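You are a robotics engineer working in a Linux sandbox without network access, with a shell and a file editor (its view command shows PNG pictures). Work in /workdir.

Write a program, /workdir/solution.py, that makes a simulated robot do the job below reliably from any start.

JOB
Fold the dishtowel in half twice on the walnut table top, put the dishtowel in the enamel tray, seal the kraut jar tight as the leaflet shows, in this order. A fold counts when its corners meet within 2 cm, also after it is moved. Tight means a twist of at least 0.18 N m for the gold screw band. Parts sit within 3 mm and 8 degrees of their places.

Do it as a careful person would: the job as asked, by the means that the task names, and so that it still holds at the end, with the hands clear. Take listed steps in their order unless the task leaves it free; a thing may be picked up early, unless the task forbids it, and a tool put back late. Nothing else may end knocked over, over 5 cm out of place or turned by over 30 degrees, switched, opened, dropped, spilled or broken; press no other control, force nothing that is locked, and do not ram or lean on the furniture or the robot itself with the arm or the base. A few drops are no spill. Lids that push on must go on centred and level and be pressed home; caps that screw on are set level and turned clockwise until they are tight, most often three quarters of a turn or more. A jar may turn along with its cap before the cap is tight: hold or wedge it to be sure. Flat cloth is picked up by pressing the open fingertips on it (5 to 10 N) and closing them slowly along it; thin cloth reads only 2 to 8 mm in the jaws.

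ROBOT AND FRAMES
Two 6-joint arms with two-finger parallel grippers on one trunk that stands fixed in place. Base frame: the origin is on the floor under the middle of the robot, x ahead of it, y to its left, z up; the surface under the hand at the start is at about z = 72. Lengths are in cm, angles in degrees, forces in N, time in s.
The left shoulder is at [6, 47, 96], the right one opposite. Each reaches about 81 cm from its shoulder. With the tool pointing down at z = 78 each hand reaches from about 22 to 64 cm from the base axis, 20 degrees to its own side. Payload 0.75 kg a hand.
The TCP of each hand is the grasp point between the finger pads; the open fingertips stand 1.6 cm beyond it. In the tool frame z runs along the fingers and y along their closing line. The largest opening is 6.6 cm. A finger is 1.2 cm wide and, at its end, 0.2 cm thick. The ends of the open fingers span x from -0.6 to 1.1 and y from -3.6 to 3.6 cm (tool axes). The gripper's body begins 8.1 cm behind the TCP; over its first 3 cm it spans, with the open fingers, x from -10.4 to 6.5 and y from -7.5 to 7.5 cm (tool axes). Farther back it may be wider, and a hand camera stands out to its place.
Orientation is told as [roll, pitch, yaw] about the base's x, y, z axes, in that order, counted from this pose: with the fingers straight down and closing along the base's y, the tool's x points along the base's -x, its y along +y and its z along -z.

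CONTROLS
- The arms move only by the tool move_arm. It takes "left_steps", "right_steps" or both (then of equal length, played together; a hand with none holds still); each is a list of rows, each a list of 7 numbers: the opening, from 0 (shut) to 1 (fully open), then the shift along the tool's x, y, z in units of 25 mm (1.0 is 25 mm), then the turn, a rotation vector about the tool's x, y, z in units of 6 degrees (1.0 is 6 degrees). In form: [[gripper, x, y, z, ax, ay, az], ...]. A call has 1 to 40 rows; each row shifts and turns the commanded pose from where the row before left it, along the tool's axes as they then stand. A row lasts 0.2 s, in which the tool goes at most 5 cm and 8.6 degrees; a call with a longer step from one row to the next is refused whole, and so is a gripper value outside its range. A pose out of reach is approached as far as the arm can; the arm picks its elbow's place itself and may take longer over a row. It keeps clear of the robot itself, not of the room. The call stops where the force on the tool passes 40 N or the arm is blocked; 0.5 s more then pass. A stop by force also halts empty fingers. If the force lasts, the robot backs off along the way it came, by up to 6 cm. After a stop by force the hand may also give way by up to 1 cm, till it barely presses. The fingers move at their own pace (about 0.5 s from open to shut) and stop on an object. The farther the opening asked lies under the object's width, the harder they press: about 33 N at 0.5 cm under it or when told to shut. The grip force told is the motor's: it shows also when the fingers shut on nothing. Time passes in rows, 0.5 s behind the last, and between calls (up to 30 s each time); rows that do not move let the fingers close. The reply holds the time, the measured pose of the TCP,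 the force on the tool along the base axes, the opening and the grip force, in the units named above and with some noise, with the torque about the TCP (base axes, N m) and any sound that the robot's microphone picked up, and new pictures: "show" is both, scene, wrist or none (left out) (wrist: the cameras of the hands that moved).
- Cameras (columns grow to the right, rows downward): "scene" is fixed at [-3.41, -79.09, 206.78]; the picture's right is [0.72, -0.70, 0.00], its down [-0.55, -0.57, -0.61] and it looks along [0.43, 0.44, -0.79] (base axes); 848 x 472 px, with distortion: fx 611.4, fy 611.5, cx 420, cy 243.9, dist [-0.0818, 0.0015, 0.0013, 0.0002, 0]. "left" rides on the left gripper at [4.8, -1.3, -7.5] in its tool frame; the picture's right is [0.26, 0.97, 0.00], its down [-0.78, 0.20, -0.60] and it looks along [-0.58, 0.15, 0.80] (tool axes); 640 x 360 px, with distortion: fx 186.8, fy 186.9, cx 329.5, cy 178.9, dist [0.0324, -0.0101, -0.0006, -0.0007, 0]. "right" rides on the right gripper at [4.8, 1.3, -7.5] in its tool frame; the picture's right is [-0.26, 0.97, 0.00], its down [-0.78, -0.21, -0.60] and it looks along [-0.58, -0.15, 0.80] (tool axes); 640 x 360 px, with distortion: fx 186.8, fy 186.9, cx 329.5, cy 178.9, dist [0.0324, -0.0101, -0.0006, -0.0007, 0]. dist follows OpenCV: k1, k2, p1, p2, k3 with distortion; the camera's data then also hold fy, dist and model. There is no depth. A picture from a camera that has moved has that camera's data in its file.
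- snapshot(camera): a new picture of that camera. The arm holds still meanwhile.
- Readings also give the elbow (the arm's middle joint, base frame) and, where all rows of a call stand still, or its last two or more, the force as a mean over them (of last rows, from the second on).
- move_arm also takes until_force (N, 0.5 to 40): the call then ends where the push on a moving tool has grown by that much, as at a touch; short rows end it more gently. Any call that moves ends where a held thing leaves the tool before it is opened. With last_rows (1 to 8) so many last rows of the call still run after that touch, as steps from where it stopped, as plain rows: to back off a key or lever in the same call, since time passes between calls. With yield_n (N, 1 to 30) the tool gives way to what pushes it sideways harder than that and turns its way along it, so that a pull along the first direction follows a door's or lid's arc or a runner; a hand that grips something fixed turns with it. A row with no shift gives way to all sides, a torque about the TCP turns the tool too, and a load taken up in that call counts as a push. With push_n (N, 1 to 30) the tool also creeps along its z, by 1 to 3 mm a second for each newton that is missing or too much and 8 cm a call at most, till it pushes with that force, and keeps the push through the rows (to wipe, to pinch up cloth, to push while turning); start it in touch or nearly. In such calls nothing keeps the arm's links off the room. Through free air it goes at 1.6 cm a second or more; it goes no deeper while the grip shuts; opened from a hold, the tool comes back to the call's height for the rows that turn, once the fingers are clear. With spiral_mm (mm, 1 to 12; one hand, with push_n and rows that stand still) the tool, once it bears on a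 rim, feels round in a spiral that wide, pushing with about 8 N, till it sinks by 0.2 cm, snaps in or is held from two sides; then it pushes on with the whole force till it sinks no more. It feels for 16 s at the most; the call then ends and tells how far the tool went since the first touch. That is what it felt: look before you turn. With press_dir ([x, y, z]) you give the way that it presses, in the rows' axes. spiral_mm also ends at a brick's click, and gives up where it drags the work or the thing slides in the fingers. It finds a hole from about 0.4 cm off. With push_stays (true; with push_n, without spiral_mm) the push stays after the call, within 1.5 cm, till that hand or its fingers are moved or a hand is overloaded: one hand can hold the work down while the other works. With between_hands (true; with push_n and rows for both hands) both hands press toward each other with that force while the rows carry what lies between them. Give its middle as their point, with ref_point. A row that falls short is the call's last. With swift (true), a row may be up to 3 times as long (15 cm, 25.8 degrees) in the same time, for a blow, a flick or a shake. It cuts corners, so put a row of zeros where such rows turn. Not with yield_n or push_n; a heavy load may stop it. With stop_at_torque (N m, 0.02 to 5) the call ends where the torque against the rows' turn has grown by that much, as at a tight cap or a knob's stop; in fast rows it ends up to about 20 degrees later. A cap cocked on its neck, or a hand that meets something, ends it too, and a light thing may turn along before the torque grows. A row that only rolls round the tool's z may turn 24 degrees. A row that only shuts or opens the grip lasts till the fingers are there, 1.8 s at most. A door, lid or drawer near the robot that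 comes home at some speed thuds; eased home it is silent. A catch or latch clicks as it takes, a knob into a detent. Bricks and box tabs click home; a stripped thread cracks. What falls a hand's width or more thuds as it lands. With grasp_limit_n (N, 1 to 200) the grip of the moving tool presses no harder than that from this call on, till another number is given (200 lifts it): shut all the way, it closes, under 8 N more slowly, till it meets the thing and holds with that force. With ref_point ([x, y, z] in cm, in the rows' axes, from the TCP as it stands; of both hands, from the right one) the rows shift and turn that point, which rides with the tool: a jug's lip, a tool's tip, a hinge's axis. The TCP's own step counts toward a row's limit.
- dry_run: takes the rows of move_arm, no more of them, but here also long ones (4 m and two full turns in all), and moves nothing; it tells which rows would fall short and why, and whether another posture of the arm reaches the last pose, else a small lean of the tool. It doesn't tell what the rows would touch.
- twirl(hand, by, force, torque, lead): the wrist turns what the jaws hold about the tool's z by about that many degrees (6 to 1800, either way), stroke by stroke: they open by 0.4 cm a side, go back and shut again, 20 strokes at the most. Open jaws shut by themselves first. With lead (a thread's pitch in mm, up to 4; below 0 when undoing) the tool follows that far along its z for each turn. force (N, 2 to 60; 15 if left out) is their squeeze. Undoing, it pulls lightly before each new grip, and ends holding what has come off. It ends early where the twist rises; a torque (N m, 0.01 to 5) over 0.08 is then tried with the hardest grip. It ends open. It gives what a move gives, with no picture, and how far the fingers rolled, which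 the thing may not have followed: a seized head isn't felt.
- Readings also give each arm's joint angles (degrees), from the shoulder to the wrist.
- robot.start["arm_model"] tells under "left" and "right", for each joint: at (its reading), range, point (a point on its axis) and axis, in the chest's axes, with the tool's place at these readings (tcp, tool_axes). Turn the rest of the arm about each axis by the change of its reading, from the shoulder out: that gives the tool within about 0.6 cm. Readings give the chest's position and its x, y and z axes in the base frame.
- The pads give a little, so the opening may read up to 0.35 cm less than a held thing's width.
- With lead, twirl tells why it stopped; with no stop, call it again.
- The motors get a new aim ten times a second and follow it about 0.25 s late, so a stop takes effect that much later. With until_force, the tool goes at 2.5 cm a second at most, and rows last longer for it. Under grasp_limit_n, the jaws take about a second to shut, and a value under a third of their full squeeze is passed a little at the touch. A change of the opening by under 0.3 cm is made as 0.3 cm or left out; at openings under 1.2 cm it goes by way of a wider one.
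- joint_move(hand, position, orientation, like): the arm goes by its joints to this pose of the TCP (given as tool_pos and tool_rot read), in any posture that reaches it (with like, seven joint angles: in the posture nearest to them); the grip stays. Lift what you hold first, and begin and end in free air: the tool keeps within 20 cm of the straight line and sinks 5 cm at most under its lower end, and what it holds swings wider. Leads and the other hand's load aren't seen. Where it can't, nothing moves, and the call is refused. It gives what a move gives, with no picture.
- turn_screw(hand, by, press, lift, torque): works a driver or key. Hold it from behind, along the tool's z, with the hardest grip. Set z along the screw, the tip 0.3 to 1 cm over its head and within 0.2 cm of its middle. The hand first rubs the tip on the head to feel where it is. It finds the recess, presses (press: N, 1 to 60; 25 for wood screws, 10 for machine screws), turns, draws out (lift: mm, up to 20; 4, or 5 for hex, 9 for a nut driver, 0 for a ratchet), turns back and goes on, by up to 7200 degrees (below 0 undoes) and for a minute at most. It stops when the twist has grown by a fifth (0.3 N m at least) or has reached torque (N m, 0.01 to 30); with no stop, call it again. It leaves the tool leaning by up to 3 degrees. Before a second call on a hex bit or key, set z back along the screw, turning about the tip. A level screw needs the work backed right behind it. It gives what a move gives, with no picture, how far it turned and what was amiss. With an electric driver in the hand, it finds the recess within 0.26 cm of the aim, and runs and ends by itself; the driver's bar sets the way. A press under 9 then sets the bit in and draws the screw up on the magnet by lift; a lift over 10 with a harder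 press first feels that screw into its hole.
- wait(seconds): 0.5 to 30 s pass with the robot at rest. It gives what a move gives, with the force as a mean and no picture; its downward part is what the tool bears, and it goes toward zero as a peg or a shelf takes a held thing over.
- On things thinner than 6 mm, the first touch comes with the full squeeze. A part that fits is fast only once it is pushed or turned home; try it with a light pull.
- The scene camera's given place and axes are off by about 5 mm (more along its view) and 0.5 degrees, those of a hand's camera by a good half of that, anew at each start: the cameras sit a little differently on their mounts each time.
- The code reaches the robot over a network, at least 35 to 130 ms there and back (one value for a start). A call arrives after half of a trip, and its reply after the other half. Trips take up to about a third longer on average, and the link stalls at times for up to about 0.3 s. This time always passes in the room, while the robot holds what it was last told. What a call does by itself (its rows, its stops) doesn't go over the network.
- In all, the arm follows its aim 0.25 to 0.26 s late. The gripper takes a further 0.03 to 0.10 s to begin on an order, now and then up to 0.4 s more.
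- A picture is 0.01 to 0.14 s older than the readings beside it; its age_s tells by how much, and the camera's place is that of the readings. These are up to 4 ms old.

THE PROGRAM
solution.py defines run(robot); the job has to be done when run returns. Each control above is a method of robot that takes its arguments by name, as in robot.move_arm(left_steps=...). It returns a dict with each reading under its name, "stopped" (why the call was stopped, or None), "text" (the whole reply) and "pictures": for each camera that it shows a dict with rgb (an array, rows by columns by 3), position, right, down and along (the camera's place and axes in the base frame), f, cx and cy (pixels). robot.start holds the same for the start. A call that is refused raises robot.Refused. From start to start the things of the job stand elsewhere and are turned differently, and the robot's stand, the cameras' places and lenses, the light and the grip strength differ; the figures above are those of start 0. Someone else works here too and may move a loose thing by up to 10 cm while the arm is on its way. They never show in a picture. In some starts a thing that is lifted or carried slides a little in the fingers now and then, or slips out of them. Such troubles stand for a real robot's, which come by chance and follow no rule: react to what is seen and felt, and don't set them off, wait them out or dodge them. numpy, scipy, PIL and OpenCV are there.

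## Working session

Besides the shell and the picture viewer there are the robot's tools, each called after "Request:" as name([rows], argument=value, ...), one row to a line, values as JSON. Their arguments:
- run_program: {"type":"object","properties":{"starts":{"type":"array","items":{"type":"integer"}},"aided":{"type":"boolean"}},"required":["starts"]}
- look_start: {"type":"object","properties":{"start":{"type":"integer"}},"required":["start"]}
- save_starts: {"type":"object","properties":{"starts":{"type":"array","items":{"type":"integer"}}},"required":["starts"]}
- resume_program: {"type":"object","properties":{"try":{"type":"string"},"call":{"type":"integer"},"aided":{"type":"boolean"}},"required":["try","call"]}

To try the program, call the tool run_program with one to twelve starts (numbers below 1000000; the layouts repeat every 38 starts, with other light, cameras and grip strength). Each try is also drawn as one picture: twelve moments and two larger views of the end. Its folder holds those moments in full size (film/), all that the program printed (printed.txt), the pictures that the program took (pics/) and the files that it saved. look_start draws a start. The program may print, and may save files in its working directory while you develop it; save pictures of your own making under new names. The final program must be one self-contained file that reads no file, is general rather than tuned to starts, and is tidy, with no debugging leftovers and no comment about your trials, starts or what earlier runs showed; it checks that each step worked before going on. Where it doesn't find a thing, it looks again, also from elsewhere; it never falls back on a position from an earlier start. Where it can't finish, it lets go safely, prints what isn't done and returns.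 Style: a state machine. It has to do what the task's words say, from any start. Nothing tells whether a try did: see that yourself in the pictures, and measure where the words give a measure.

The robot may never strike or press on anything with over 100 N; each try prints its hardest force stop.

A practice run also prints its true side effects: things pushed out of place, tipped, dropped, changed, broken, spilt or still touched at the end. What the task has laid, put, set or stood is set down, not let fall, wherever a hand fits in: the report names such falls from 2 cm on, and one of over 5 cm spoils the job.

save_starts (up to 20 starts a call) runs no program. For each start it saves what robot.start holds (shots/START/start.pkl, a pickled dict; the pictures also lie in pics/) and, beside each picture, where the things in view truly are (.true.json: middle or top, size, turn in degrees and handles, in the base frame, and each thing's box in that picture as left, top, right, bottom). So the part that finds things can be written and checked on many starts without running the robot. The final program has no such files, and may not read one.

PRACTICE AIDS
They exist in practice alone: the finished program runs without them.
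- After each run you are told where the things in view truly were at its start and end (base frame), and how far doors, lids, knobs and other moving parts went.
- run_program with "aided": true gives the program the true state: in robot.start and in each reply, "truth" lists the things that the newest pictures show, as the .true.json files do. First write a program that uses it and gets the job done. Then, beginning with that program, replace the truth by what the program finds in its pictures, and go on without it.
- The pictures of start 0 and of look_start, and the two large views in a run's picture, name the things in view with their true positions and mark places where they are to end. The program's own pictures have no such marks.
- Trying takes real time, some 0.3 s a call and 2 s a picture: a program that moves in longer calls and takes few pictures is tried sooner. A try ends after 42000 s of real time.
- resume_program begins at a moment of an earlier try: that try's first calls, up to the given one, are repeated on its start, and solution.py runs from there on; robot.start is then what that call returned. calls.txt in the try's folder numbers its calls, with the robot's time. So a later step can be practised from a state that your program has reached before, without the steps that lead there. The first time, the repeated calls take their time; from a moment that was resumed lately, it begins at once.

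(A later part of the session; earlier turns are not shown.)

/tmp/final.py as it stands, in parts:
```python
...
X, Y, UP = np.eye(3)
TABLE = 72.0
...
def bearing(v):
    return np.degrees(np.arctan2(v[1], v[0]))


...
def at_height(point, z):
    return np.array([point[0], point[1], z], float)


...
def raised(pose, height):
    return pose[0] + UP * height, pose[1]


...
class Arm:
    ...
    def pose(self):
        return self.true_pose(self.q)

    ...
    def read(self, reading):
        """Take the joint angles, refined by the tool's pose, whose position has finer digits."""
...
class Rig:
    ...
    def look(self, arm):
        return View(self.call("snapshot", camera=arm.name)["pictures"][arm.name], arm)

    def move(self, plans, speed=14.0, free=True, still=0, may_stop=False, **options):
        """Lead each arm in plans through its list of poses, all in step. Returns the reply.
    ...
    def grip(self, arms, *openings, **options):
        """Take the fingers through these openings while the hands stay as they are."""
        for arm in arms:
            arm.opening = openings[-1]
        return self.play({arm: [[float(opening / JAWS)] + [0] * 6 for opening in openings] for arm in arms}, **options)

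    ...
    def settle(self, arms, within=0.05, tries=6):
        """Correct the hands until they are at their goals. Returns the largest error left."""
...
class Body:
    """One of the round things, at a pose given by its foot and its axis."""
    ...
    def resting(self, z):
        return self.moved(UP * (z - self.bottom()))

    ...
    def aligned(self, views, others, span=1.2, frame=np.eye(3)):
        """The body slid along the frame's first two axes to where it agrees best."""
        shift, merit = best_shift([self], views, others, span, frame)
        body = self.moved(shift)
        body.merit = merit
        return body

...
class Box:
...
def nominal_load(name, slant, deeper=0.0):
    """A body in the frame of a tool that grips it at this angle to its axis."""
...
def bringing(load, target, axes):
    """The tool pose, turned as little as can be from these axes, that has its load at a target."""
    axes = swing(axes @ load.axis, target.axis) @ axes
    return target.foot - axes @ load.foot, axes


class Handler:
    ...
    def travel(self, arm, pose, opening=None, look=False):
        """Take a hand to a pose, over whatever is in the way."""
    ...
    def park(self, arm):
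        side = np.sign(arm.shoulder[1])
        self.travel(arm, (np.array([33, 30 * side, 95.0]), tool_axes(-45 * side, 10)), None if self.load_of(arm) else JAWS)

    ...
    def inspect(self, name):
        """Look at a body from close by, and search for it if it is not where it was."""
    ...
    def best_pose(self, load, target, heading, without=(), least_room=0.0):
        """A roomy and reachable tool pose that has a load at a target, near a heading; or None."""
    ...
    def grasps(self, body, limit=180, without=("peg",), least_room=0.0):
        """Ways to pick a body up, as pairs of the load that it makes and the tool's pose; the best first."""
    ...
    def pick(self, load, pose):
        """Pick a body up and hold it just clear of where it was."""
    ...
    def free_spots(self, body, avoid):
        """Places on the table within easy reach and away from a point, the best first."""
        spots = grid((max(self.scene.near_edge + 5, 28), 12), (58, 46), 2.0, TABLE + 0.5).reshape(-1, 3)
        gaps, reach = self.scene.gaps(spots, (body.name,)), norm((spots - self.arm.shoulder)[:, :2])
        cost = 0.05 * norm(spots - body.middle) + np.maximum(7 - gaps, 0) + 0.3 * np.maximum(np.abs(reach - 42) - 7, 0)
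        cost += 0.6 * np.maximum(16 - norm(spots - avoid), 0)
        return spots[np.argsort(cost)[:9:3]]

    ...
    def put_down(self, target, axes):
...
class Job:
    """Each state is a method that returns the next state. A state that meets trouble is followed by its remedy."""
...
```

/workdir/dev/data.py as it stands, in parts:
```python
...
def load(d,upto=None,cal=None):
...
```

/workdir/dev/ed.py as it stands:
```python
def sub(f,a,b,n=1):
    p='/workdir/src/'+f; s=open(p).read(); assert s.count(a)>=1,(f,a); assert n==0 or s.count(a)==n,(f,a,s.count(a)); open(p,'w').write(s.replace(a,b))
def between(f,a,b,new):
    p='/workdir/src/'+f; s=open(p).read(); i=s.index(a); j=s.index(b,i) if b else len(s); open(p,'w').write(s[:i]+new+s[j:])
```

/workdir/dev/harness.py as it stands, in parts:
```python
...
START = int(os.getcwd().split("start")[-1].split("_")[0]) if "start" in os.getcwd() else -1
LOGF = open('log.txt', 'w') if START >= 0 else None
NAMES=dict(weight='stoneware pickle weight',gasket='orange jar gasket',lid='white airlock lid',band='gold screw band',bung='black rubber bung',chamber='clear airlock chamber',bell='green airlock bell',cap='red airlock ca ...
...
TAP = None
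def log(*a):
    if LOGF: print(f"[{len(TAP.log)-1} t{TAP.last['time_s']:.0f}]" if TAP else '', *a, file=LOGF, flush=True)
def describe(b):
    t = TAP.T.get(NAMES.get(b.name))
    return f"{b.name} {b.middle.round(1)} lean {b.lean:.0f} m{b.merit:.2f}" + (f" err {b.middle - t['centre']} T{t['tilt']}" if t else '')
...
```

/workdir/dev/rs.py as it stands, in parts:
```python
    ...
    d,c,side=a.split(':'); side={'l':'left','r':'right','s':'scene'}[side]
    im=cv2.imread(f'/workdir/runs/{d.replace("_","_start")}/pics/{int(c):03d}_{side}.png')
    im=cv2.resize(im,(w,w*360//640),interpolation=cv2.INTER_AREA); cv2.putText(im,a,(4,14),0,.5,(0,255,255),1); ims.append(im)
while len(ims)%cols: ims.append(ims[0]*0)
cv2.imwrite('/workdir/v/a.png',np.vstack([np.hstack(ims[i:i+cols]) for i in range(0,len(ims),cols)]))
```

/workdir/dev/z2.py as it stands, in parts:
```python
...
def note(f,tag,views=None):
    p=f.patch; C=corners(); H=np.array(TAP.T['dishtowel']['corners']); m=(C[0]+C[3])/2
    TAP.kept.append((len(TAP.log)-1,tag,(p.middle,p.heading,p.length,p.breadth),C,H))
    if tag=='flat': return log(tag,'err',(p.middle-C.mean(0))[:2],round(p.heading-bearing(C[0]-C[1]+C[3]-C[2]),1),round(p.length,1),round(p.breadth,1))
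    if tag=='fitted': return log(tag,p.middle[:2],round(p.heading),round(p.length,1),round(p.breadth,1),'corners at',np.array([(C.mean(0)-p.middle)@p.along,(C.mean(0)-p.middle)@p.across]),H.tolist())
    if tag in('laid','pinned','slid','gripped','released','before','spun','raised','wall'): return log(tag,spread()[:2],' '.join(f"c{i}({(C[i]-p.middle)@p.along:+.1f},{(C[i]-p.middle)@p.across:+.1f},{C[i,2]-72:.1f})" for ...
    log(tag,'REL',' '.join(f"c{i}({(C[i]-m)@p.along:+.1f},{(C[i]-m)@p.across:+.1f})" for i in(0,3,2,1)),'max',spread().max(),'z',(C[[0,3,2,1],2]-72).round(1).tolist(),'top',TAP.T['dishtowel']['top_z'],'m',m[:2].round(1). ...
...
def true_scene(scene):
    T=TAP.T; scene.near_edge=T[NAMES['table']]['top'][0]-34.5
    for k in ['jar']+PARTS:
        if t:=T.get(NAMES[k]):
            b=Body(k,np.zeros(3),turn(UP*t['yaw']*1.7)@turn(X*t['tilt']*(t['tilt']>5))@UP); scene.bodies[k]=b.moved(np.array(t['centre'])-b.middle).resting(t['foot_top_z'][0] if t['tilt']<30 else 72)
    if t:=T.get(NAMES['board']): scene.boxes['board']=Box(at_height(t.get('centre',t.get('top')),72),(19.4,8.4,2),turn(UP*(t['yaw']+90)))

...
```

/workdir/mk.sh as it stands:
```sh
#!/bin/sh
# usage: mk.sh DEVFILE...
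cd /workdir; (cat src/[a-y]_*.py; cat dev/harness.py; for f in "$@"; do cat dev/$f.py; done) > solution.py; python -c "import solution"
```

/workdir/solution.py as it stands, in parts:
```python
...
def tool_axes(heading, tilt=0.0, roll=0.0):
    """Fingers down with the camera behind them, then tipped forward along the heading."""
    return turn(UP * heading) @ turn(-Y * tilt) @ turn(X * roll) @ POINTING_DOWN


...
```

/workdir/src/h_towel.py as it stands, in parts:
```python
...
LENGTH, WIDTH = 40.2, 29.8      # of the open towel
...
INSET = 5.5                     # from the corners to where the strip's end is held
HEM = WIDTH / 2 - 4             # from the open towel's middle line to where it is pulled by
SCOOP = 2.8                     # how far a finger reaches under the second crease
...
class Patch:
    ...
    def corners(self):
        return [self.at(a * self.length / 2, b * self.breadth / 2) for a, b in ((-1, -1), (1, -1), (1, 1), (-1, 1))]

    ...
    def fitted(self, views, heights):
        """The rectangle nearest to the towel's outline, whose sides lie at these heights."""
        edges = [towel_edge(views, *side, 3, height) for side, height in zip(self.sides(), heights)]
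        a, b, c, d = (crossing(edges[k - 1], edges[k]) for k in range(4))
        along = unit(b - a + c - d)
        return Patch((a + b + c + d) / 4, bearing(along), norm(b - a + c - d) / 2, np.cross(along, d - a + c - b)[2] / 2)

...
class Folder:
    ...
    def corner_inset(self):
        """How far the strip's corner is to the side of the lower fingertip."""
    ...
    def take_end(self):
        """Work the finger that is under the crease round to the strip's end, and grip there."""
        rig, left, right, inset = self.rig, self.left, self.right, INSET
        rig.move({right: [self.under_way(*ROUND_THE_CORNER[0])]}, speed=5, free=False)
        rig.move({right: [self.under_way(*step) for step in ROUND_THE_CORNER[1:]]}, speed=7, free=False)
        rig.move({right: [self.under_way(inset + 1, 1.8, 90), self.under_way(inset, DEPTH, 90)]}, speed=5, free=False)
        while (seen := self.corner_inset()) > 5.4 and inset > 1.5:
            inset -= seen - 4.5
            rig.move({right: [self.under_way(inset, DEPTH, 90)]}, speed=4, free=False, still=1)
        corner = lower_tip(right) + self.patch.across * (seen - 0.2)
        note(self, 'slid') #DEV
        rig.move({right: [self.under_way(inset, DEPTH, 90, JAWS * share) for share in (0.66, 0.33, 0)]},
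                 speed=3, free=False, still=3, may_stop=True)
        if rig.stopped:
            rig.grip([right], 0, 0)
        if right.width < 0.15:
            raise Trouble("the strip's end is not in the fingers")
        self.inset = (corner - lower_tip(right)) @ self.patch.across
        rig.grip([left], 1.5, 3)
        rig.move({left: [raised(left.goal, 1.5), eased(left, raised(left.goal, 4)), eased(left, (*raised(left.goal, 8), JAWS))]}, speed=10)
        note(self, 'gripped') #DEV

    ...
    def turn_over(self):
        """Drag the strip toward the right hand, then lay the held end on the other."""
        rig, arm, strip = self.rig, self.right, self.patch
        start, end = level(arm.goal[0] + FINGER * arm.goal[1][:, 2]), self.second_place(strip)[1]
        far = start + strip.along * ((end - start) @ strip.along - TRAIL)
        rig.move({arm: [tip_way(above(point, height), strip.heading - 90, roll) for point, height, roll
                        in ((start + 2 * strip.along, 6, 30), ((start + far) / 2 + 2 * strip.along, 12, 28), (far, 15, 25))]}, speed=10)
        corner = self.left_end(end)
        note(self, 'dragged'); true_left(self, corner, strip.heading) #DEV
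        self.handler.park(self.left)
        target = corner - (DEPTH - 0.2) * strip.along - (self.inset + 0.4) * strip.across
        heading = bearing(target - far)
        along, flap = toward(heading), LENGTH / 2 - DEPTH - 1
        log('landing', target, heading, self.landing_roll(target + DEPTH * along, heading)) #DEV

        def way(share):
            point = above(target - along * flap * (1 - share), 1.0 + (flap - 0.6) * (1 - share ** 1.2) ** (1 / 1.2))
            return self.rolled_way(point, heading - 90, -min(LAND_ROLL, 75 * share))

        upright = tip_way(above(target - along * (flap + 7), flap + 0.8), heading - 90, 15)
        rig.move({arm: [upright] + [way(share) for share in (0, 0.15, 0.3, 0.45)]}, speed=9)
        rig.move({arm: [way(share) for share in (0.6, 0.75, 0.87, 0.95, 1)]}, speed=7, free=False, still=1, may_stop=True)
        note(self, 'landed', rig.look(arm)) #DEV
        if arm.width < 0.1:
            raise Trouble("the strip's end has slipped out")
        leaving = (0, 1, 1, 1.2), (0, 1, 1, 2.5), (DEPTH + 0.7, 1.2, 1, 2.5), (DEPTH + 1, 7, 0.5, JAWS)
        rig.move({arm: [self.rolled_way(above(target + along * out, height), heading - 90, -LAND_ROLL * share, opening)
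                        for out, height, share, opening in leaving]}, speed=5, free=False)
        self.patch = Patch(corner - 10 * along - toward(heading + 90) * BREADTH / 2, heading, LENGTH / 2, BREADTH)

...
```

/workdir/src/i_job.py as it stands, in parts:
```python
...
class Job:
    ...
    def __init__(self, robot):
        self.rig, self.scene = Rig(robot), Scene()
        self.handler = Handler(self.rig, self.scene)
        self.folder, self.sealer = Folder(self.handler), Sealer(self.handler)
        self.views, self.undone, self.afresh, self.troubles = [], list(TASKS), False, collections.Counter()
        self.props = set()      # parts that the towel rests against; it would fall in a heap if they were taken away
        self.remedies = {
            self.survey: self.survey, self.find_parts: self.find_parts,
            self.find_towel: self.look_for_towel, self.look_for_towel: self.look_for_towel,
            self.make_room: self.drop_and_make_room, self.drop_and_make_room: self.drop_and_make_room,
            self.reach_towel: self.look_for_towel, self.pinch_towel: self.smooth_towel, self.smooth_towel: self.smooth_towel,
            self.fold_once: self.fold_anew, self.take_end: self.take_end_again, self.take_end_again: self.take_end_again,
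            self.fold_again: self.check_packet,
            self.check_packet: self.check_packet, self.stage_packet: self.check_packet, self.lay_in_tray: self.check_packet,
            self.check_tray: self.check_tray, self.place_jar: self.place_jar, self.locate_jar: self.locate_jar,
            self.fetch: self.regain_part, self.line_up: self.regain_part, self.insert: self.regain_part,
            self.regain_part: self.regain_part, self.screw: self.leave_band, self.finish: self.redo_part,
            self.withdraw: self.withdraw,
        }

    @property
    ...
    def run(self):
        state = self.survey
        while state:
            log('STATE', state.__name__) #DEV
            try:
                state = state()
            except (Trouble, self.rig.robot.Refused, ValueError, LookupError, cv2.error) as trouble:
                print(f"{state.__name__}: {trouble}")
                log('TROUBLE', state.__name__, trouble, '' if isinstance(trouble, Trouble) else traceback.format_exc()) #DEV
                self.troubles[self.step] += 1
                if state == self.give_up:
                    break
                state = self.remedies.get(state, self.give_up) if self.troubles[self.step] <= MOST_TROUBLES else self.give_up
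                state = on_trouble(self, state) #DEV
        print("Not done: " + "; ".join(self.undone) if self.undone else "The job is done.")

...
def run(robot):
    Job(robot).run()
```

```bash
cd /workdir; cat > dev/cr.py <<'E'
# cr.py COLS R K run_start:pic:side:u:v ...  raw crops -> v/a.png
import sys,cv2,numpy as np
cols,r,k=int(sys.argv[1]),int(sys.argv[2]),float(sys.argv[3]); ims=[]
for a in sys.argv[4:]:
    d,c,side,u,v=a.split(':'); side={'l':'left','r':'right','s':'scene'}[side]
    im=cv2.imread(f'/workdir/runs/{d.replace("_","_start")}/pics/{int(c):03d}_{side}.png')
    im=cv2.resize(cv2.getRectSubPix(im,(2*r,2*r),(float(u),float(v))),None,fx=k,fy=k,interpolation=cv2.INTER_CUBIC); cv2.putText(im,f'{d}:{c}',(4,14),0,.5,(0,255,255),1); ims.append(im)
while len(ims)%cols: ims.append(ims[0]*0)
cv2.imwrite('/workdir/v/a.png',np.vstack([np.hstack(ims[i:i+cols]) for i in range(0,len(ims),cols)]))
E
python3 dev/cr.py 4 60 3.5 046_36:225:r:320:110 046_36:245:l:330:110 046_36:259:l:330:110 046_36:279:r:320:110 046_36:274:l:330:110 046_36:295:r:320:110 046_35:306:r:320:110 046_23:313:r:320:110; grep -n -i "thread\|turn\|went" runs/046_start36/printed.txt | head
```

```text
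(no output)
```

View /workdir/v/a.png

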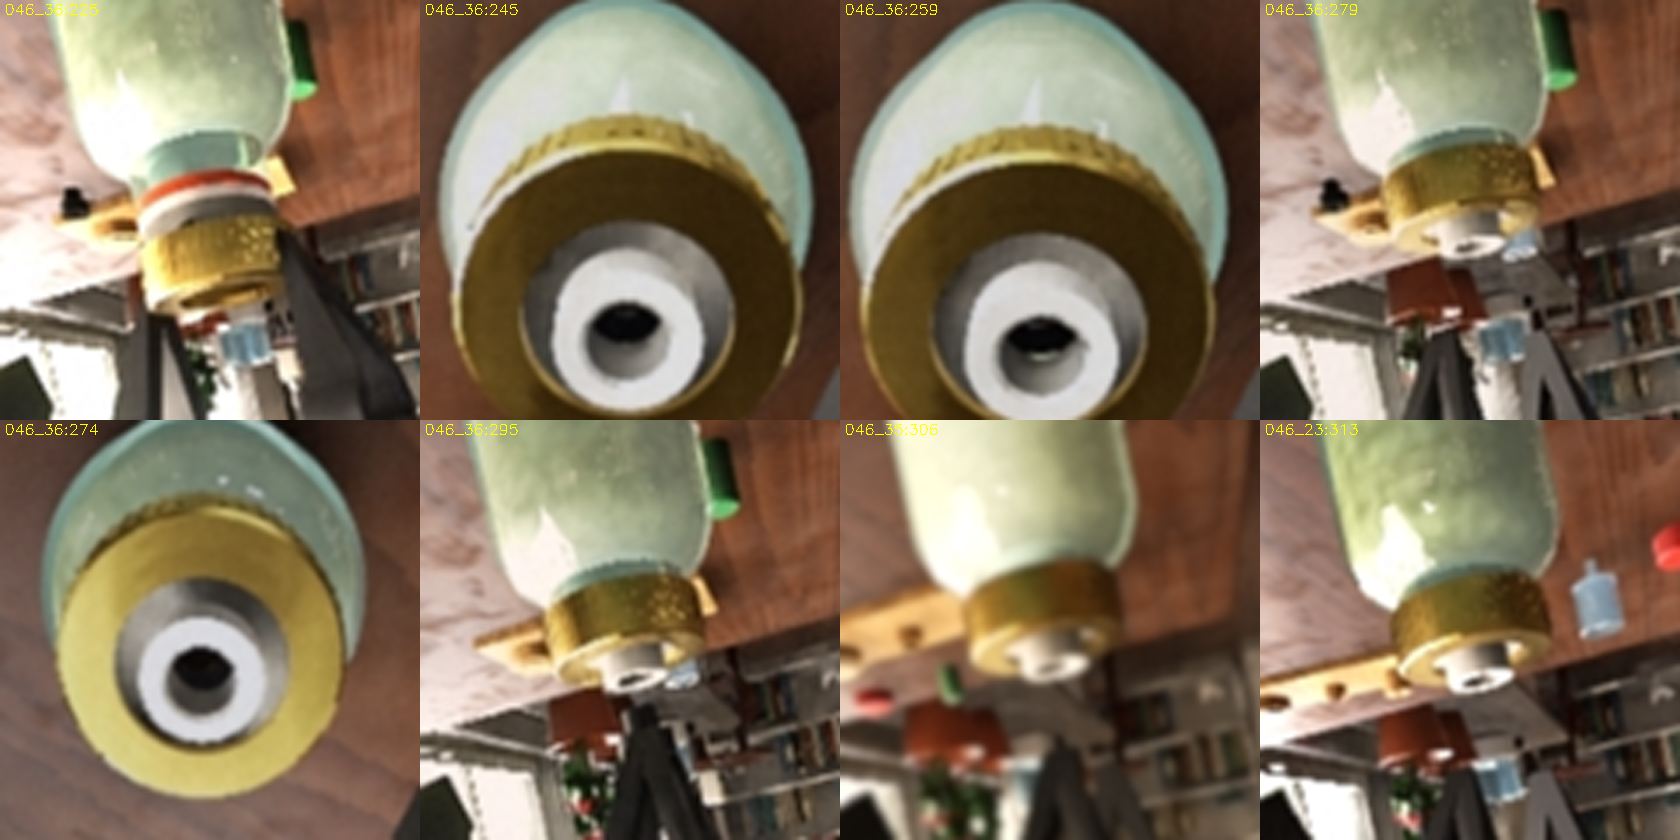

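```bash
cd /workdir; python3 - <<'P'
import pickle
L=pickle.load(open('runs/036_start39/log.pkl','rb'))
for i in (250,264,280):
    n,k,r,_=L[i]; print(i,n,{a:(b if 'steps' not in a else len(b)) for a,b in k.items()}); print(r['text'][:900]); print([t for t in r['truth'] if 'band' in t['name']]); print([k for k in r if k not in L[0][2]])
P
grep -h "twist" runs/02[3-6]_start*/log.txt runs/035_start*/log.txt | wc -l; for d in runs/035_start* runs/02[3-6]_start*; do [ -f $d/log.txt ] && grep -q "\] twist" $d/log.txt && { echo $d; grep "\] twist" $d/log.txt | cut -d' ' -f4-| cut -c1-80; }; done | head -70
```

```text
250 move_arm {'left_steps': 4, 'stop_at_torque': 0.33999999999999997}
time_s: 529.7
left_tool_pos: [35.59, 6.42, 84.52]
left_tool_rot: [1.1, -0.6, -139.6]
left_wrist_force: [2.0, -3.6, 14.4]
left_wrist_torque: [0.18, 0.04, 0.3]
left_gripper_width: 5.63
left_grip_force: 32.4
left_joint angles: [53.7, 36.0, 0.0, 78.2, 0.5, 64.7, -86.2]
left_elbow: [19.29, 28.9, 116.81]
right_tool_pos: [34.01, -9.13, 91.69]
right_tool_rot: [10.0, -57.6, 70.3]
right_wrist_force: [0.6, 0.0, 0.3]
right_wrist_torque: [0.01, 0.0, -0.01]
right_gripper_width: 6.6
right_grip_force: 0.1
right_joint angles: [39.4, 12.9, 0.0, 123.4, 98.4, 35.7, -120.1]
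right_elbow: [15.7, -39.08, 123.9]
left joints allow a turn about the tool's z of: [80.0, -260.0]
chest position: [-0.02, 0.0, 96.0]
chest axes: [[1.0, 0.0, 0.0001], [0.0, 1.0, 0.0001], [-0.0001, -0.0001, 1.0]]
[{'name': 'gold screw band', 'centre': [35.7, 6.7, 83.3], 'size': [5.8, 5.8, 1.9], 'yaw': -171.0, 'tilt': 0, 'foot_top_z': [82.4, 84.3]}]
["left joints allow a turn about the tool's z of"]
264 move_arm {'left_steps': 4, 'stop_at_torque': 0.33999999999999997}
time_s: 550.1
left_tool_pos: [35.47, 6.69, 83.74]
left_tool_rot: [0.0, 0.7, 85.7]
left_wrist_force: [4.9, -7.0, 14.5]
left_wrist_torque: [-0.09, -0.08, 0.24]
left_gripper_width: 5.7
left_grip_force: 32.2
left_joint angles: [53.6, 36.5, 0.0, 78.9, 0.6, 64.0, 139.0]
left_elbow: [19.41, 28.8, 116.61]
right_tool_pos: [34.01, -9.11, 91.73]
right_tool_rot: [10.0, -57.7, 70.4]
right_wrist_force: [-0.2, 0.4, -0.3]
right_wrist_torque: [0.02, 0.0, -0.01]
right_gripper_width: 6.6
right_grip_force: 0.1
right_joint angles: [39.4, 12.9, 0.0, 123.4, 98.4, 35.7, -120.1]
right_elbow: [15.6, -39.09, 123.9]
left joints allow a turn about the tool's z of: [310.0, -30.0]
chest position: [-0.02, 0.0, 96.0]
chest axes: [[1.0, 0.0, 0.0001], [0.0, 1.0, 0.0001], [-0.0001, -0.0001, 1.0]]
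[{'name': 'gold screw band', 'centre': [35.6, 6.8, 83.3], 'size': [5.8, 5.8, 1.9], 'yaw': -177.0, 'tilt': 0, 'foot_top_z': [82.4, 84.3]}]
["left joints allow a turn about the tool's z of"]
280 move_arm {'left_steps': 4, 'stop_at_torque': 0.33999999999999997}
time_s: 570.0
left_tool_pos: [35.46, 6.83, 84.34]
left_tool_rot: [-0.1, 1.0, 91.0]
left_wrist_force: [3.2, -4.1, 2.4]
left_wrist_torque: [0.28, 0.19, -0.29]
left_gripper_width: 5.63
left_grip_force: 31.9
left_joint angles: [53.5, 35.5, 0.0, 79.4, 0.5, 64.1, 144.2]
left_elbow: [19.21, 29.12, 117.01]
right_tool_pos: [34.01, -9.11, 91.75]
right_tool_rot: [9.9, -57.7, 70.4]
right_wrist_force: [-0.1, 0.3, 0.0]
right_wrist_torque: [-0.02, 0.07, 0.01]
right_gripper_width: 6.6
right_grip_force: 0.1
right_joint angles: [39.4, 12.8, 0.0, 123.4, 98.4, 35.7, -120.1]
right_elbow: [15.6, -39.09, 123.9]
left joints allow a turn about the tool's z of: [320.0, -30.0]
chest position: [-0.02, 0.01, 96.0]
chest axes: [[1.0, 0.0, 0.0001], [0.0, 1.0, 0.0], [-0.0001, 0.0, 1.0]]
stopped in row 4 (left hand): the torque grew by the amount asked; the commanded pose is now the measured one
[{'name': 'gold screw band', 'centre': [35.6, 7.1, 83.3], 'size': [5.8, 5.8, 1.9], 'yaw': 173.0, 'tilt': 0, 'foot_top_z': [82.4, 84.3]}]
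["left joints allow a turn about the tool's z of", 'stopped in row 4 (left hand)']
64
runs/035_start0
110 6 43 -0.15 -0.32 [-0.42  0.01  0.09] [-7.5  9.5  9.4] 31.0 85.0 [0. 0.] z10.
110 6 -67 -0.11 -0.44 [-0.24  0.29  0.04] [ 1.2 -1.7  2.6] -79.0 84.0 [-0.1  0. 
93.17857895688412 6 -160 -0.19 -0.72 [0.04 0.45 0.15] [ 5.9 -5.6 12.5] -172.0 84
60 6 95 -0.1 -0.7 [0.08 0.3  0.08] [ 2.9 -3.7 16.6] 128.0 83.0 [0. 0.] z10.6 T0
60 6 35 -0.06 -0.77 [-0.17  0.2   0.07] [-4.9  7.1 12.5] 68.0 83.0 [0. 0.] z10.5
60 6 -24 -0.06 -0.84 [0.12 0.34 0.14] [ 2.8 -2.9 18.3] 8.0 83.0 [0. 0.] z10.5 T0
60 6 -83 -0.09 -0.95 [0.15 0.11 0.4 ] [-6.5  6.6 12.4] -51.0 78.0 [0. 0.] z10.4 
15 12 -98 -0.2 -1.16 [0.21 0.3  0.56] [ 2.8 -2.6 22.1] -62.0 68.0 [0. 0.] z10.4 
runs/035_start1
110 6 37 -0.14 -0.37 [ 0.18 -0.09  0.05] [-5.5  6.3 11.8] -94.0 77.0 [0.  0.1] z
110 6 -73 -0.15 -0.55 [-0.25  0.1   0.09] [-9.9 11.8 11.1] 155.0 77.0 [0. 0.] z1
86.79342009207336 6 -160 -0.13 -0.69 [0.3  0.35 0.06] [ 6.2 -7.3 18.6] 69.0 77.0
60 6 93 -0.08 -0.62 [0.21 0.01 0.07] [-1.1  1.3 15.5] 9.0 77.0 [0. 0.] z10.6 T0
60 6 33 -0.04 -0.68 [0.23 0.2  0.09] [ 3.9 -4.6 17.9] -51.0 77.0 [0. 0.] z10.5 T
60 6 -26 -0.1 -0.78 [0.43 0.16 0.08] [-2.2  3.2 14.3] -111.0 77.0 [0. 0.] z10.5 
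60 6 -86 -0.08 -0.87 [0.4  0.33 0.33] [ 3.4 -4.4 17.9] -170.0 76.0 [0. 0.] z10.4
15 12 -100 -0.14 -1.02 [ 0.11 -0.13  0.43] [-3.   4.8 19.4] 177.0 64.0 [0. 0.] z
runs/035_start11
110 6 40 -0.19 -0.45 [-0.14  0.03  0.02] [-2.9  4.4 11.8] 130.0 -81.0 [0. 0.] z1
110 6 -70 -0.27 -0.77 [0.02 0.33 0.11] [-2.8  5.5 14.5] 21.0 -82.0 [0. 0.] z10.7
89.80712793694752 6 -160 -0.12 -0.91 [0.05 0.28 0.08] [-1.4  1.4 12.9] -69.0 -82
60 6 96 -0.1 -0.61 [0.11 0.25 0.04] [ 1.8 -2.9 18.6] -129.0 -82.0 [0. 0.] z10.6 
60 6 36 -0.07 -0.73 [-0.19  0.16  0.07] [-2.   3.1 16.6] 171.0 -82.0 [ 0.  -0.1]
60 6 -24 -0.09 -0.89 [0.18 0.61 0.11] [ 1.6  0.2 17.2] 112.0 -82.0 [0. 0.] z10.5
60 6 -84 -0.09 -0.99 [0.21 0.16 0.04] [-4.2  4.1 13.7] 51.0 -82.0 [0. 0.] z10.4 
60 6 -144 -0.09 -1.08 [-0.44 -0.17  0.03] [-8.9 14.3 12.2] -8.0 -82.0 [0. 0.] z1
60 6 97 -0.24 -1.11 [0.01 0.16 0.42] [ 2.4 -2.3 14.4] -62.0 -109.0 [0. 0.] z10.3
15 12 82 -0.42 -1.75 [0.28 0.21 0.42] [ 4.3 -9.4 20.5] -71.0 -118.0 [0. 0.] z10.
60 6 97 -0.3 -1.07 [-0.35 -0.13  0.35] [-7.5 12.3 10.7] -126.0 -173.0 [0. 0.] z1
15 12 82 -0.32 -1.49 [0.44 0.22 0.48] [-1.1 -0.9 22.3] -137.0 176.0 [0. 0.] z10.
runs/035_start3
110 6 36 -0.12 -0.43 [-0.08  0.19  0.08] [-3.7  3.3  8.1] 166.0 164.0 [0. 0.] z1
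110 6 -74 -0.19 -0.66 [ 0.32  0.43 -0.03] [ 3.7 -4.7 18.3] 56.0 164.0 [0. 0.] z1
86.27631215727618 6 -160 -0.18 -0.87 [0.21 0.31 0.07] [ 2.5 -3.3 20.6] -30.0 164
60 6 92 -0.17 -0.68 [-0.11 -0.28 -0.01] [-6.1  5.1 13.3] -90.0 164.0 [0. 0.] z10
60 6 32 -0.06 -0.75 [ 0.11 -0.01  0.07] [-8.   5.8 14.6] -150.0 164.0 [0. 0.] z1
60 6 -28 -0.06 -0.94 [0.08 0.01 0.07] [ 2.  -1.5 16.3] 150.0 164.0 [0. 0.] z10.5
60 6 -87 -0.06 -1.01 [0.22 0.21 0.3 ] [-3.2  3.  14.4] 90.0 164.0 [0. 0.] z10.4 
15 12 -101 -0.48 -1.67 [0.21 0.24 0.42] [ 6.  -5.3 19.5] 79.0 154.0 [0. 0.] z10.
60 6 93 -0.25 -1.07 [0.02 0.11 0.31] [-1.7  1.  13. ] 22.0 97.0 [0. 0.] z10.4 T0
15 12 79 -0.5 -1.66 [0.19 0.16 0.42] [ 2.5 -2.9 19.7] 10.0 86.0 [0. 0.] z10.4 T0
60 6 93 -0.22 -1.07 [0.26 0.18 0.25] [-5.2  2.6 13.2] -45.0 30.0 [0. 0.] z10.4 T
15 12 78 -0.35 -1.63 [0.05 0.07 0.4 ] [ 0.8 -1.3 18.8] -58.0 18.0 [0. 0.] z10.4 
60 6 93 -0.26 -1.08 [ 0.   -0.05  0.34] [-6.1  4.8 11.4] -113.0 -37.0 [0. 0.] z1
15 12 79 -0.32 -1.73 [-0.01 -0.11  0.42] [-3.   2.  17.7] -125.0 -49.0 [0. 0.] z
60 6 93 -0.3 -1.06 [0.29 0.27 0.32] [ 1.5 -1.9 14.2] 180.0 -104.0 [0. 0.] z10.4 
15 12 78 -0.56 -1.73 [0.11 0.09 0.43] [ 1.7 -1.9 21.1] 169.0 -115.0 [0. 0.] z10.
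60 6 93 -0.35 -1.13 [-0.14 -0.36  0.33] [-3.9  2.  13.5] 112.0 -171.0 [0. 0.] z1
15 12 79 -0.3 -1.72 [0.06 0.   0.53] [ 3.8 -3.7 22.8] 101.0 177.0 [0. 0.] z10.4 
runs/035_start7
110 6 45 -0.14 -0.66 [0.3  0.19 0.01] [-1.4  1.7  8.9] -136.0 -3.0 [0. 0.] z10.9
110 6 -66 -0.25 -1.03 [-0.08 -0.09  0.05] [-1.8 -0.6 14.1] 115.0 -3.0 [0. 0.] z1
94.17017704063336 6 -160 -0.25 -1.36 [0.26 0.27 0.09] [ 2.5 -1.7 14.8] 21.0 -3.0
60 6 99 -0.1 -0.73 [-0.07 -0.04  0.04] [-5.3  4.2 13.5] -38.0 -3.0 [0. 0.] z10.6
60 6 38 -0.07 -0.83 [ 0.09 -0.06  0.06] [-6.5  6.1 12.2] -99.0 -3.0 [0. 0.] z10.
60 6 -22 -0.08 -1.16 [0.33 0.03 0.01] [ 1.4 -0.9 11.9] -159.0 -3.0 [0. 0.] z10.4
60 6 -81 -0.15 -1.36 [0.22 0.12 0.27] [-5.   4.6 12.3] 143.0 -9.0 [0. 0.] z10.4 
15 12 -94 -0.02 -1.89 [ 0.08  0.18 -0.23] [ 4.5 -4.   4.8] 136.0 -16.0 [0. 0.] z
60 6 99 -0.25 -1.24 [-0.2  -0.26  0.29] [-6.5  6.1 10.2] 86.0 -66.0 [0. 0.] z10.
15 12 85 -0.29 -1.73 [0.3  0.04 0.41] [10.6 -9.3 19.6] 73.0 -79.0 [0. 0.] z10.4 
60 6 100 -0.32 -1.26 [0.2  0.27 0.38] [ 1.8 -1.5 14.1] 20.0 -132.0 [0. 0.] z10.4
15 12 85 0.04 -1.88 [-0.45 -0.53  0.4 ] [ 0.1  1.  18.7] 6.0 -145.0 [0. 0.] z10.
60 6 100 -0.4 -1.17 [-0.1   0.07  0.33] [-1.7  0.6 11.4] -46.0 163.0 [0. 0.] z10
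15 12 85 0.01 -1.85 [-0.51 -0.73  0.38] [-0.1  2.5 15.5] -60.0 149.0 [0. 0.] z10
60 6 100 -0.34 -1.29 [-0.12  0.12  0.39] [ 2.1 -1.3 12. ] -113.0 96.0 [0. 0.] z1
15 12 85 -0.06 -1.9 [-0.39 -0.69  0.38] [-4.2  3.9 17.2] -127.0 82.0 [0. 0.] z10
60 6 100 -0.36 -1.31 [-0.02  0.12  0.38] [ 4.8 -3.2 14. ] -180.0 29.0 [0. 0.] z1
15 12 85 0.03 -1.94 [-0.29 -0.6   0.42] [ 5.2 -2.5 18.5] 165.0 15.0 [0. 0.] z10.
```

```bash
cd /workdir; python3 - <<'P'
exec(open('/workdir/dev/ed.py').read())
f='h_towel.py'
sub(f,"""        rig.move({arm: [upright] + [way(share) for share in (0, 0.15, 0.3, 0.45)]}, speed=9)
""","""        rig.move({arm: [upright] + [way(share) for share in (0, 0.15, 0.3, 0.45)]}, speed=9)
        note(self, 'swung') #DEV
""")
sub(f,"""        while (seen := self.corner_inset()) > 5.4 and inset > 1.5:
            inset -= seen - 4.5
""","""        while (seen := self.corner_inset()) > OVERHANG + 0.9 and inset > 0:
            inset -= seen - OVERHANG
""")
sub(f,"""HEM = WIDTH""","""OVERHANG = 4.5                  # of those corners beyond the fingers
HEM = WIDTH""")
s=open('/workdir/dev/harness.py').read()
s=s.replace("""def log(*a):
""","""class Saver(pickle.Pickler):
    def persistent_id(s,o):
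        if isinstance(o,Tap): return 'tap'
        if isinstance(o,View): return 'view'
        if isinstance(o,type) and globals().get(o.__name__) is o: return 'c'+o.__name__
class Loader(pickle.Unpickler):
    def persistent_load(s,k): return TAP if k=='tap' else None if k=='view' else globals()[k[1:]]
def log(*a):
    if a and a[0]=='STATE' and LOGF and hasattr(TAP,'job'):
        os.makedirs('st',exist_ok=True)
        with open(f'st/{len(TAP.log)-1}_{a[1]}.pkl','wb') as f: Saver(f).dump((TAP.job,TAP.T))
""")
open('/workdir/dev/harness.py','w').write(s)
P
cat > dev/p4.py <<'E'
MODES={'real':[30,32,51,69,49,24],'cloth':[68,70,89,107],'gasket':[3,5]}; FRESH=[30,32,51,69,49,24]; LOOK=[]; KEYS=['OVERHANG','INSET']; POP={}
PLAN={s:[3.0,4.0] for s in(68,70,89,107)}
def moved(f): pass
def jar(job):
    if START==49:
        job.handler.inspect('chamber'); log(describe(job.scene.bodies['chamber']))
Job.place_jar=jar
_p=Job.find_parts
def parts2(job):
    if MODE!='gasket': return _p(job)
    true_scene(job.scene); h,rig,arm=job.handler,job.rig,job.rig.left
    for a in rig.arms: h.park(a)
    C=corners(); job.scene.boxes['towel']=Box(C.mean(0),(30,40,0))
    b=h.inspect('gasket'); load,pose=h.grasps(b,40)[0]; h.pick(load,pose)
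    spot=h.free_spots(b,b.foot)[0]; tg=Body('gasket',spot).resting(TABLE); h.put_down(tg,h.best_pose(load,tg,0)[1])
    V=[(0,2.5,14,0),(0,8,14,0),(30,8,14,0),(0,8,200,1),(30,8,200,1),(0,4,14,2),(30,4,14,2),(0,14,14,0),(30,2.5,14,0)]
    if START==5: V=[(0,8,7,0),(20,5,14,0),(0,5,200,1),(-20,8,14,0),(20,14,25,0),(0,2,200,2),(0,5,14,0),(20,5,200,1),(0,2.5,14,0)]
    for slant,push,limit,how in V:
        t=TAP.T[NAMES['gasket']]; b=Body('gasket',at_height(np.array(t['centre']),TABLE)); job.scene.bodies['gasket']=b
        load=nominal_load('gasket',slant); pose=h.best_pose(load,b,bearing(b.middle-arm.shoulder)+30,('towel',),-3)
        if not pose: log('no pose',slant); continue
        v=h.travel(arm,raised(pose,1.6),6.5,look=True); b=b.aligned([v],[],1.2).fitted([v],[],(1,1,.08,.1,.1,.1)); pose=bringing(load,b.resting(TABLE),pose[1]); op=6.5
        if how==2: pose=pose[0]+pose[1][:,1]*2.34,pose[1]; op=2.0
        rig.move({arm:[(*raised(pose,1),op)]},speed=6,still=1); rig.move({arm:[pose]},speed=5,still=1); rig.settle([arm],.08,2); z0=arm.pose[0][2]; f0=arm.force[2]
        rig.move({arm:[(*raised(pose,-.15),None,-push*UP)]},speed=2,free=False,still=1,may_stop=True); z1=arm.pose[0][2]; f1=arm.force[2]
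        if how==1: rig.grip([arm],5.7,5.3,4.9,4.6,4.6,grasp_limit_n=limit)
        else: rig.grip([arm],0,0,grasp_limit_n=limit)
        w=arm.width; z2=arm.pose[0][2]; tz=TAP.T[NAMES['gasket']]['foot_top_z']
        rig.move({arm:[pose,raised(pose,2)]},speed=4,free=False,still=1,may_stop=True); t=TAP.T[NAMES['gasket']]
        log('TRIAL',slant,push,limit,how,'dz',round(z0-pose[0][2],2),round(z1-pose[0][2],2),round(z2-pose[0][2],2),'f',f0,f1,'w',w,arm.width,'z',tz,t['foot_top_z'],t['tilt'],'bz',round(b.foot[2]-72,2))
        rig.look(arm)
        rig.move({arm:[raised(pose,.1)]},speed=4,free=False,still=1,may_stop=True) if t['foot_top_z'][0]>72.5 else None
        rig.grip([arm],op,op); rig.move({arm:[raised(pose,2)]},speed=6,free=False,may_stop=True)
Job.find_parts=parts2
E
./mk.sh z2 p4; cd dev; grep -n "MODE\|solution" mockj.py | head; OMP_NUM_THREADS=1 timeout 300 python3 mockj.py "[30,3]" | tail; tail -5 /tmp/mock3.txt
```

```text
20:S.MODES={argv[2]:range(99)} if len(argv)>2 and argv[2] in('cloth','seal') else {}; S.PLAN=S.PLAN if os.environ.get("PLAN") else {}
36:    try: S.experiment(S.TAP); o='ok' if len(S.TAP.job.undone)<=(S.MODE=='cloth') else 'UNDONE'
30 UNDONE t133 calls 53 pics 20 cpu 4 jar [53. 25.] bad 0  picks 0 | [0. 0.] [0, 0] [34.    2.83] 90 0.7 35 | 72 32 0 48 
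3 UNDONE t134 calls 53 pics 20 cpu 6 jar [51. 30.] bad 0  picks 0 | [0. 0.] [0, 0] [34.    3.83] 90 3.8 32 | 84 32 0 48 
[48 t125] over
[50 t130] STATE check_tray
[51 t132] packet
[51 t132] fitted
[52 t134] STATE jar
```

```bash
cd /workdir/dev; sed -i '20s/^S.MODES={argv\[2\]:range(99)} if len(argv)>2 and argv\[2\] in(.cloth.,.seal.) else {}/S.MODES={argv[2]:range(999)} if len(argv)>2 else {}/' mockj.py; sed -n 20p mockj.py; OMP_NUM_THREADS=1 timeout 300 python3 mockj.py "[3,5]" gasket | tail -5; tail -12 /tmp/mock3.txt | cut -c1-170; cd /tmp && rm -rf t_start99 && mkdir t_start99 && cd t_start99 && python3 - <<'P'
import pickle,sys,importlib.util,types
g={}; exec(compile(open('/workdir/solution.py').read(),'s','exec'),g)
st=pickle.load(open('/workdir/shots/3/start.pkl','rb'))
class R: start=st; Refused=KeyError
g['TAP']=tap=g['Tap'](R); tap.job=g['Job'](tap); g['log']('STATE','x')
import glob; j,T=g['Loader'](open(glob.glob('st/*')[0],'rb')).load(); print(j.rig.robot is tap, j.remedies[j.fetch])
P
```

```text
S.MODES={argv[2]:range(999)} if len(argv)>2 else {}; S.PLAN=S.PLAN if os.environ.get("PLAN") else {}
3 TypeError("'NoneType' object is not subscriptable") t20 calls 9 pics 3 cpu 4 jar [51. 30.] bad 0  picks 1 | | 
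5 TypeError("'NoneType' object is not subscriptable") t20 calls 9 pics 3 cpu 4 jar [53. 33.] bad 0  picks 1 | | 
    try: S.experiment(S.TAP); o='ok' if len(S.TAP.job.undone)<=(S.MODE=='cloth') else 'UNDONE'
         ~~~~~~~~~~~~^^^^^^^
  File "/workdir/solution.py", line 2604, in experiment
    job=Job(tap); tap.rig=job.rig; tap.job=job; job.run()
                                                ~~~~~~~^^
  File "/workdir/solution.py", line 2258, in run
    state = state()
  File "/workdir/solution.py", line 2619, in parts2
    spot=h.free_spots(b,b.foot)[0]; tg=Body('gasket',spot).resting(TABLE); h.put_down(tg,h.best_pose(load,tg,0)[1])
                                                                                         ~~~~~~~~~~~~~~~~~~~~~~^^^
TypeError: 'NoneType' object is not subscriptable
Traceback (most recent call last):
  File "<stdin>", line 6, in <module>
AttributeError: 'Job' object has no attribute 'cached'
```

```bash
cd /workdir; python3 - <<'P'
exec(open('/workdir/dev/ed.py').read())
f='i_job.py'
sub(f,"""        self.remedies = {
""","""
    def remedy(self, state):
        return {
""")
sub(f,"""            self.withdraw: self.withdraw,
        }
""","""            self.withdraw: self.withdraw,
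        }.get(state, self.give_up)
""")
sub(f,"self.remedies.get(state, self.give_up) if","self.remedy(state) if")
sub(f,"""        state = self.survey
        while state:""","""        state = self.survey
        state = getattr(self, getattr(self, 'first', 'survey')) #DEV
        while state:""")
s=open('dev/p4.py').read()
s=s.replace("tg=Body('gasket',spot).resting(TABLE); h.put_down(tg,h.best_pose(load,tg,0)[1])","tg=Body('gasket',spot).resting(TABLE+.6); h.put_down(tg,tool_axes(bearing(spot-arm.shoulder))); rig.look(arm)")
open('dev/p4.py','w').write(s)
s=open('dev/z2.py').read()
s=s.replace("""    job=Job(tap); tap.rig""","""    if globals().get('RESUME'):
        job,T=Loader(open('/workdir/runs/'+RESUME,'rb')).load(); tap.T=T|tap.T; job.views=[]; job.first=RESUME.split('/')[-1].split('_',1)[1][:-4]
        tap.rig=job.rig; tap.job=job; return job.run()
    job=Job(tap); tap.rig""")
open('dev/z2.py','w').write(s)
P
./mk.sh z2 p4; cd dev;  OMP_NUM_THREADS=1 timeout 300 python3 mockj.py "[3,5]" gasket | tail -5; tail -4 /tmp/mock3.txt | cut -c1-170; cd /tmp/t_start99 && python3 - <<'P'
import pickle,sys,importlib.util,types
g={}; exec(compile(open('/workdir/solution.py').read(),'s','exec'),g)
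st=pickle.load(open('/workdir/shots/3/start.pkl','rb'))
class R: start=st; Refused=KeyError
g['TAP']=tap=g['Tap'](R); tap.job=g['Job'](tap); g['log']('STATE','x')
import glob; j,T=g['Loader'](open(glob.glob('st/*')[0],'rb')).load(); print(j.rig.robot is tap, j.remedy(j.fetch))
P
```

```text
3 UNDONE t139 calls 107 pics 24 cpu 6 jar [51. 30.] bad 0  picks 1 | | 
5 UNDONE t148 calls 107 pics 24 cpu 7 jar [53. 33.] bad 0  picks 1 | | 
[72 t99] TRIAL 0 4 14 2 dz -0.0 -0.15 -0.15 f 0.0 0.0 w 0.297 0.297 z [74.2, 74.6] [74.2, 74.6] 0 bz 0.0
[82 t111] TRIAL 30 4 14 2 dz -0.0 -0.15 -0.15 f 0.0 0.0 w 0.297 0.297 z [74.2, 74.6] [74.2, 74.6] 0 bz 0.0
[92 t124] TRIAL 0 14 14 0 dz -0.0 -0.15 -0.15 f 0.0 0.0 w 0.297 0.297 z [74.2, 74.6] [74.2, 74.6] 0 bz 0.0
[102 t135] TRIAL 30 2.5 14 0 dz -0.0 -0.15 -0.15 f 0.0 0.0 w 0.297 0.297 z [74.2, 74.6] [74.2, 74.6] 0 bz 0.0
True <bound method Job.regain_part of <Job object at 0x7fdd931f4550>>
```

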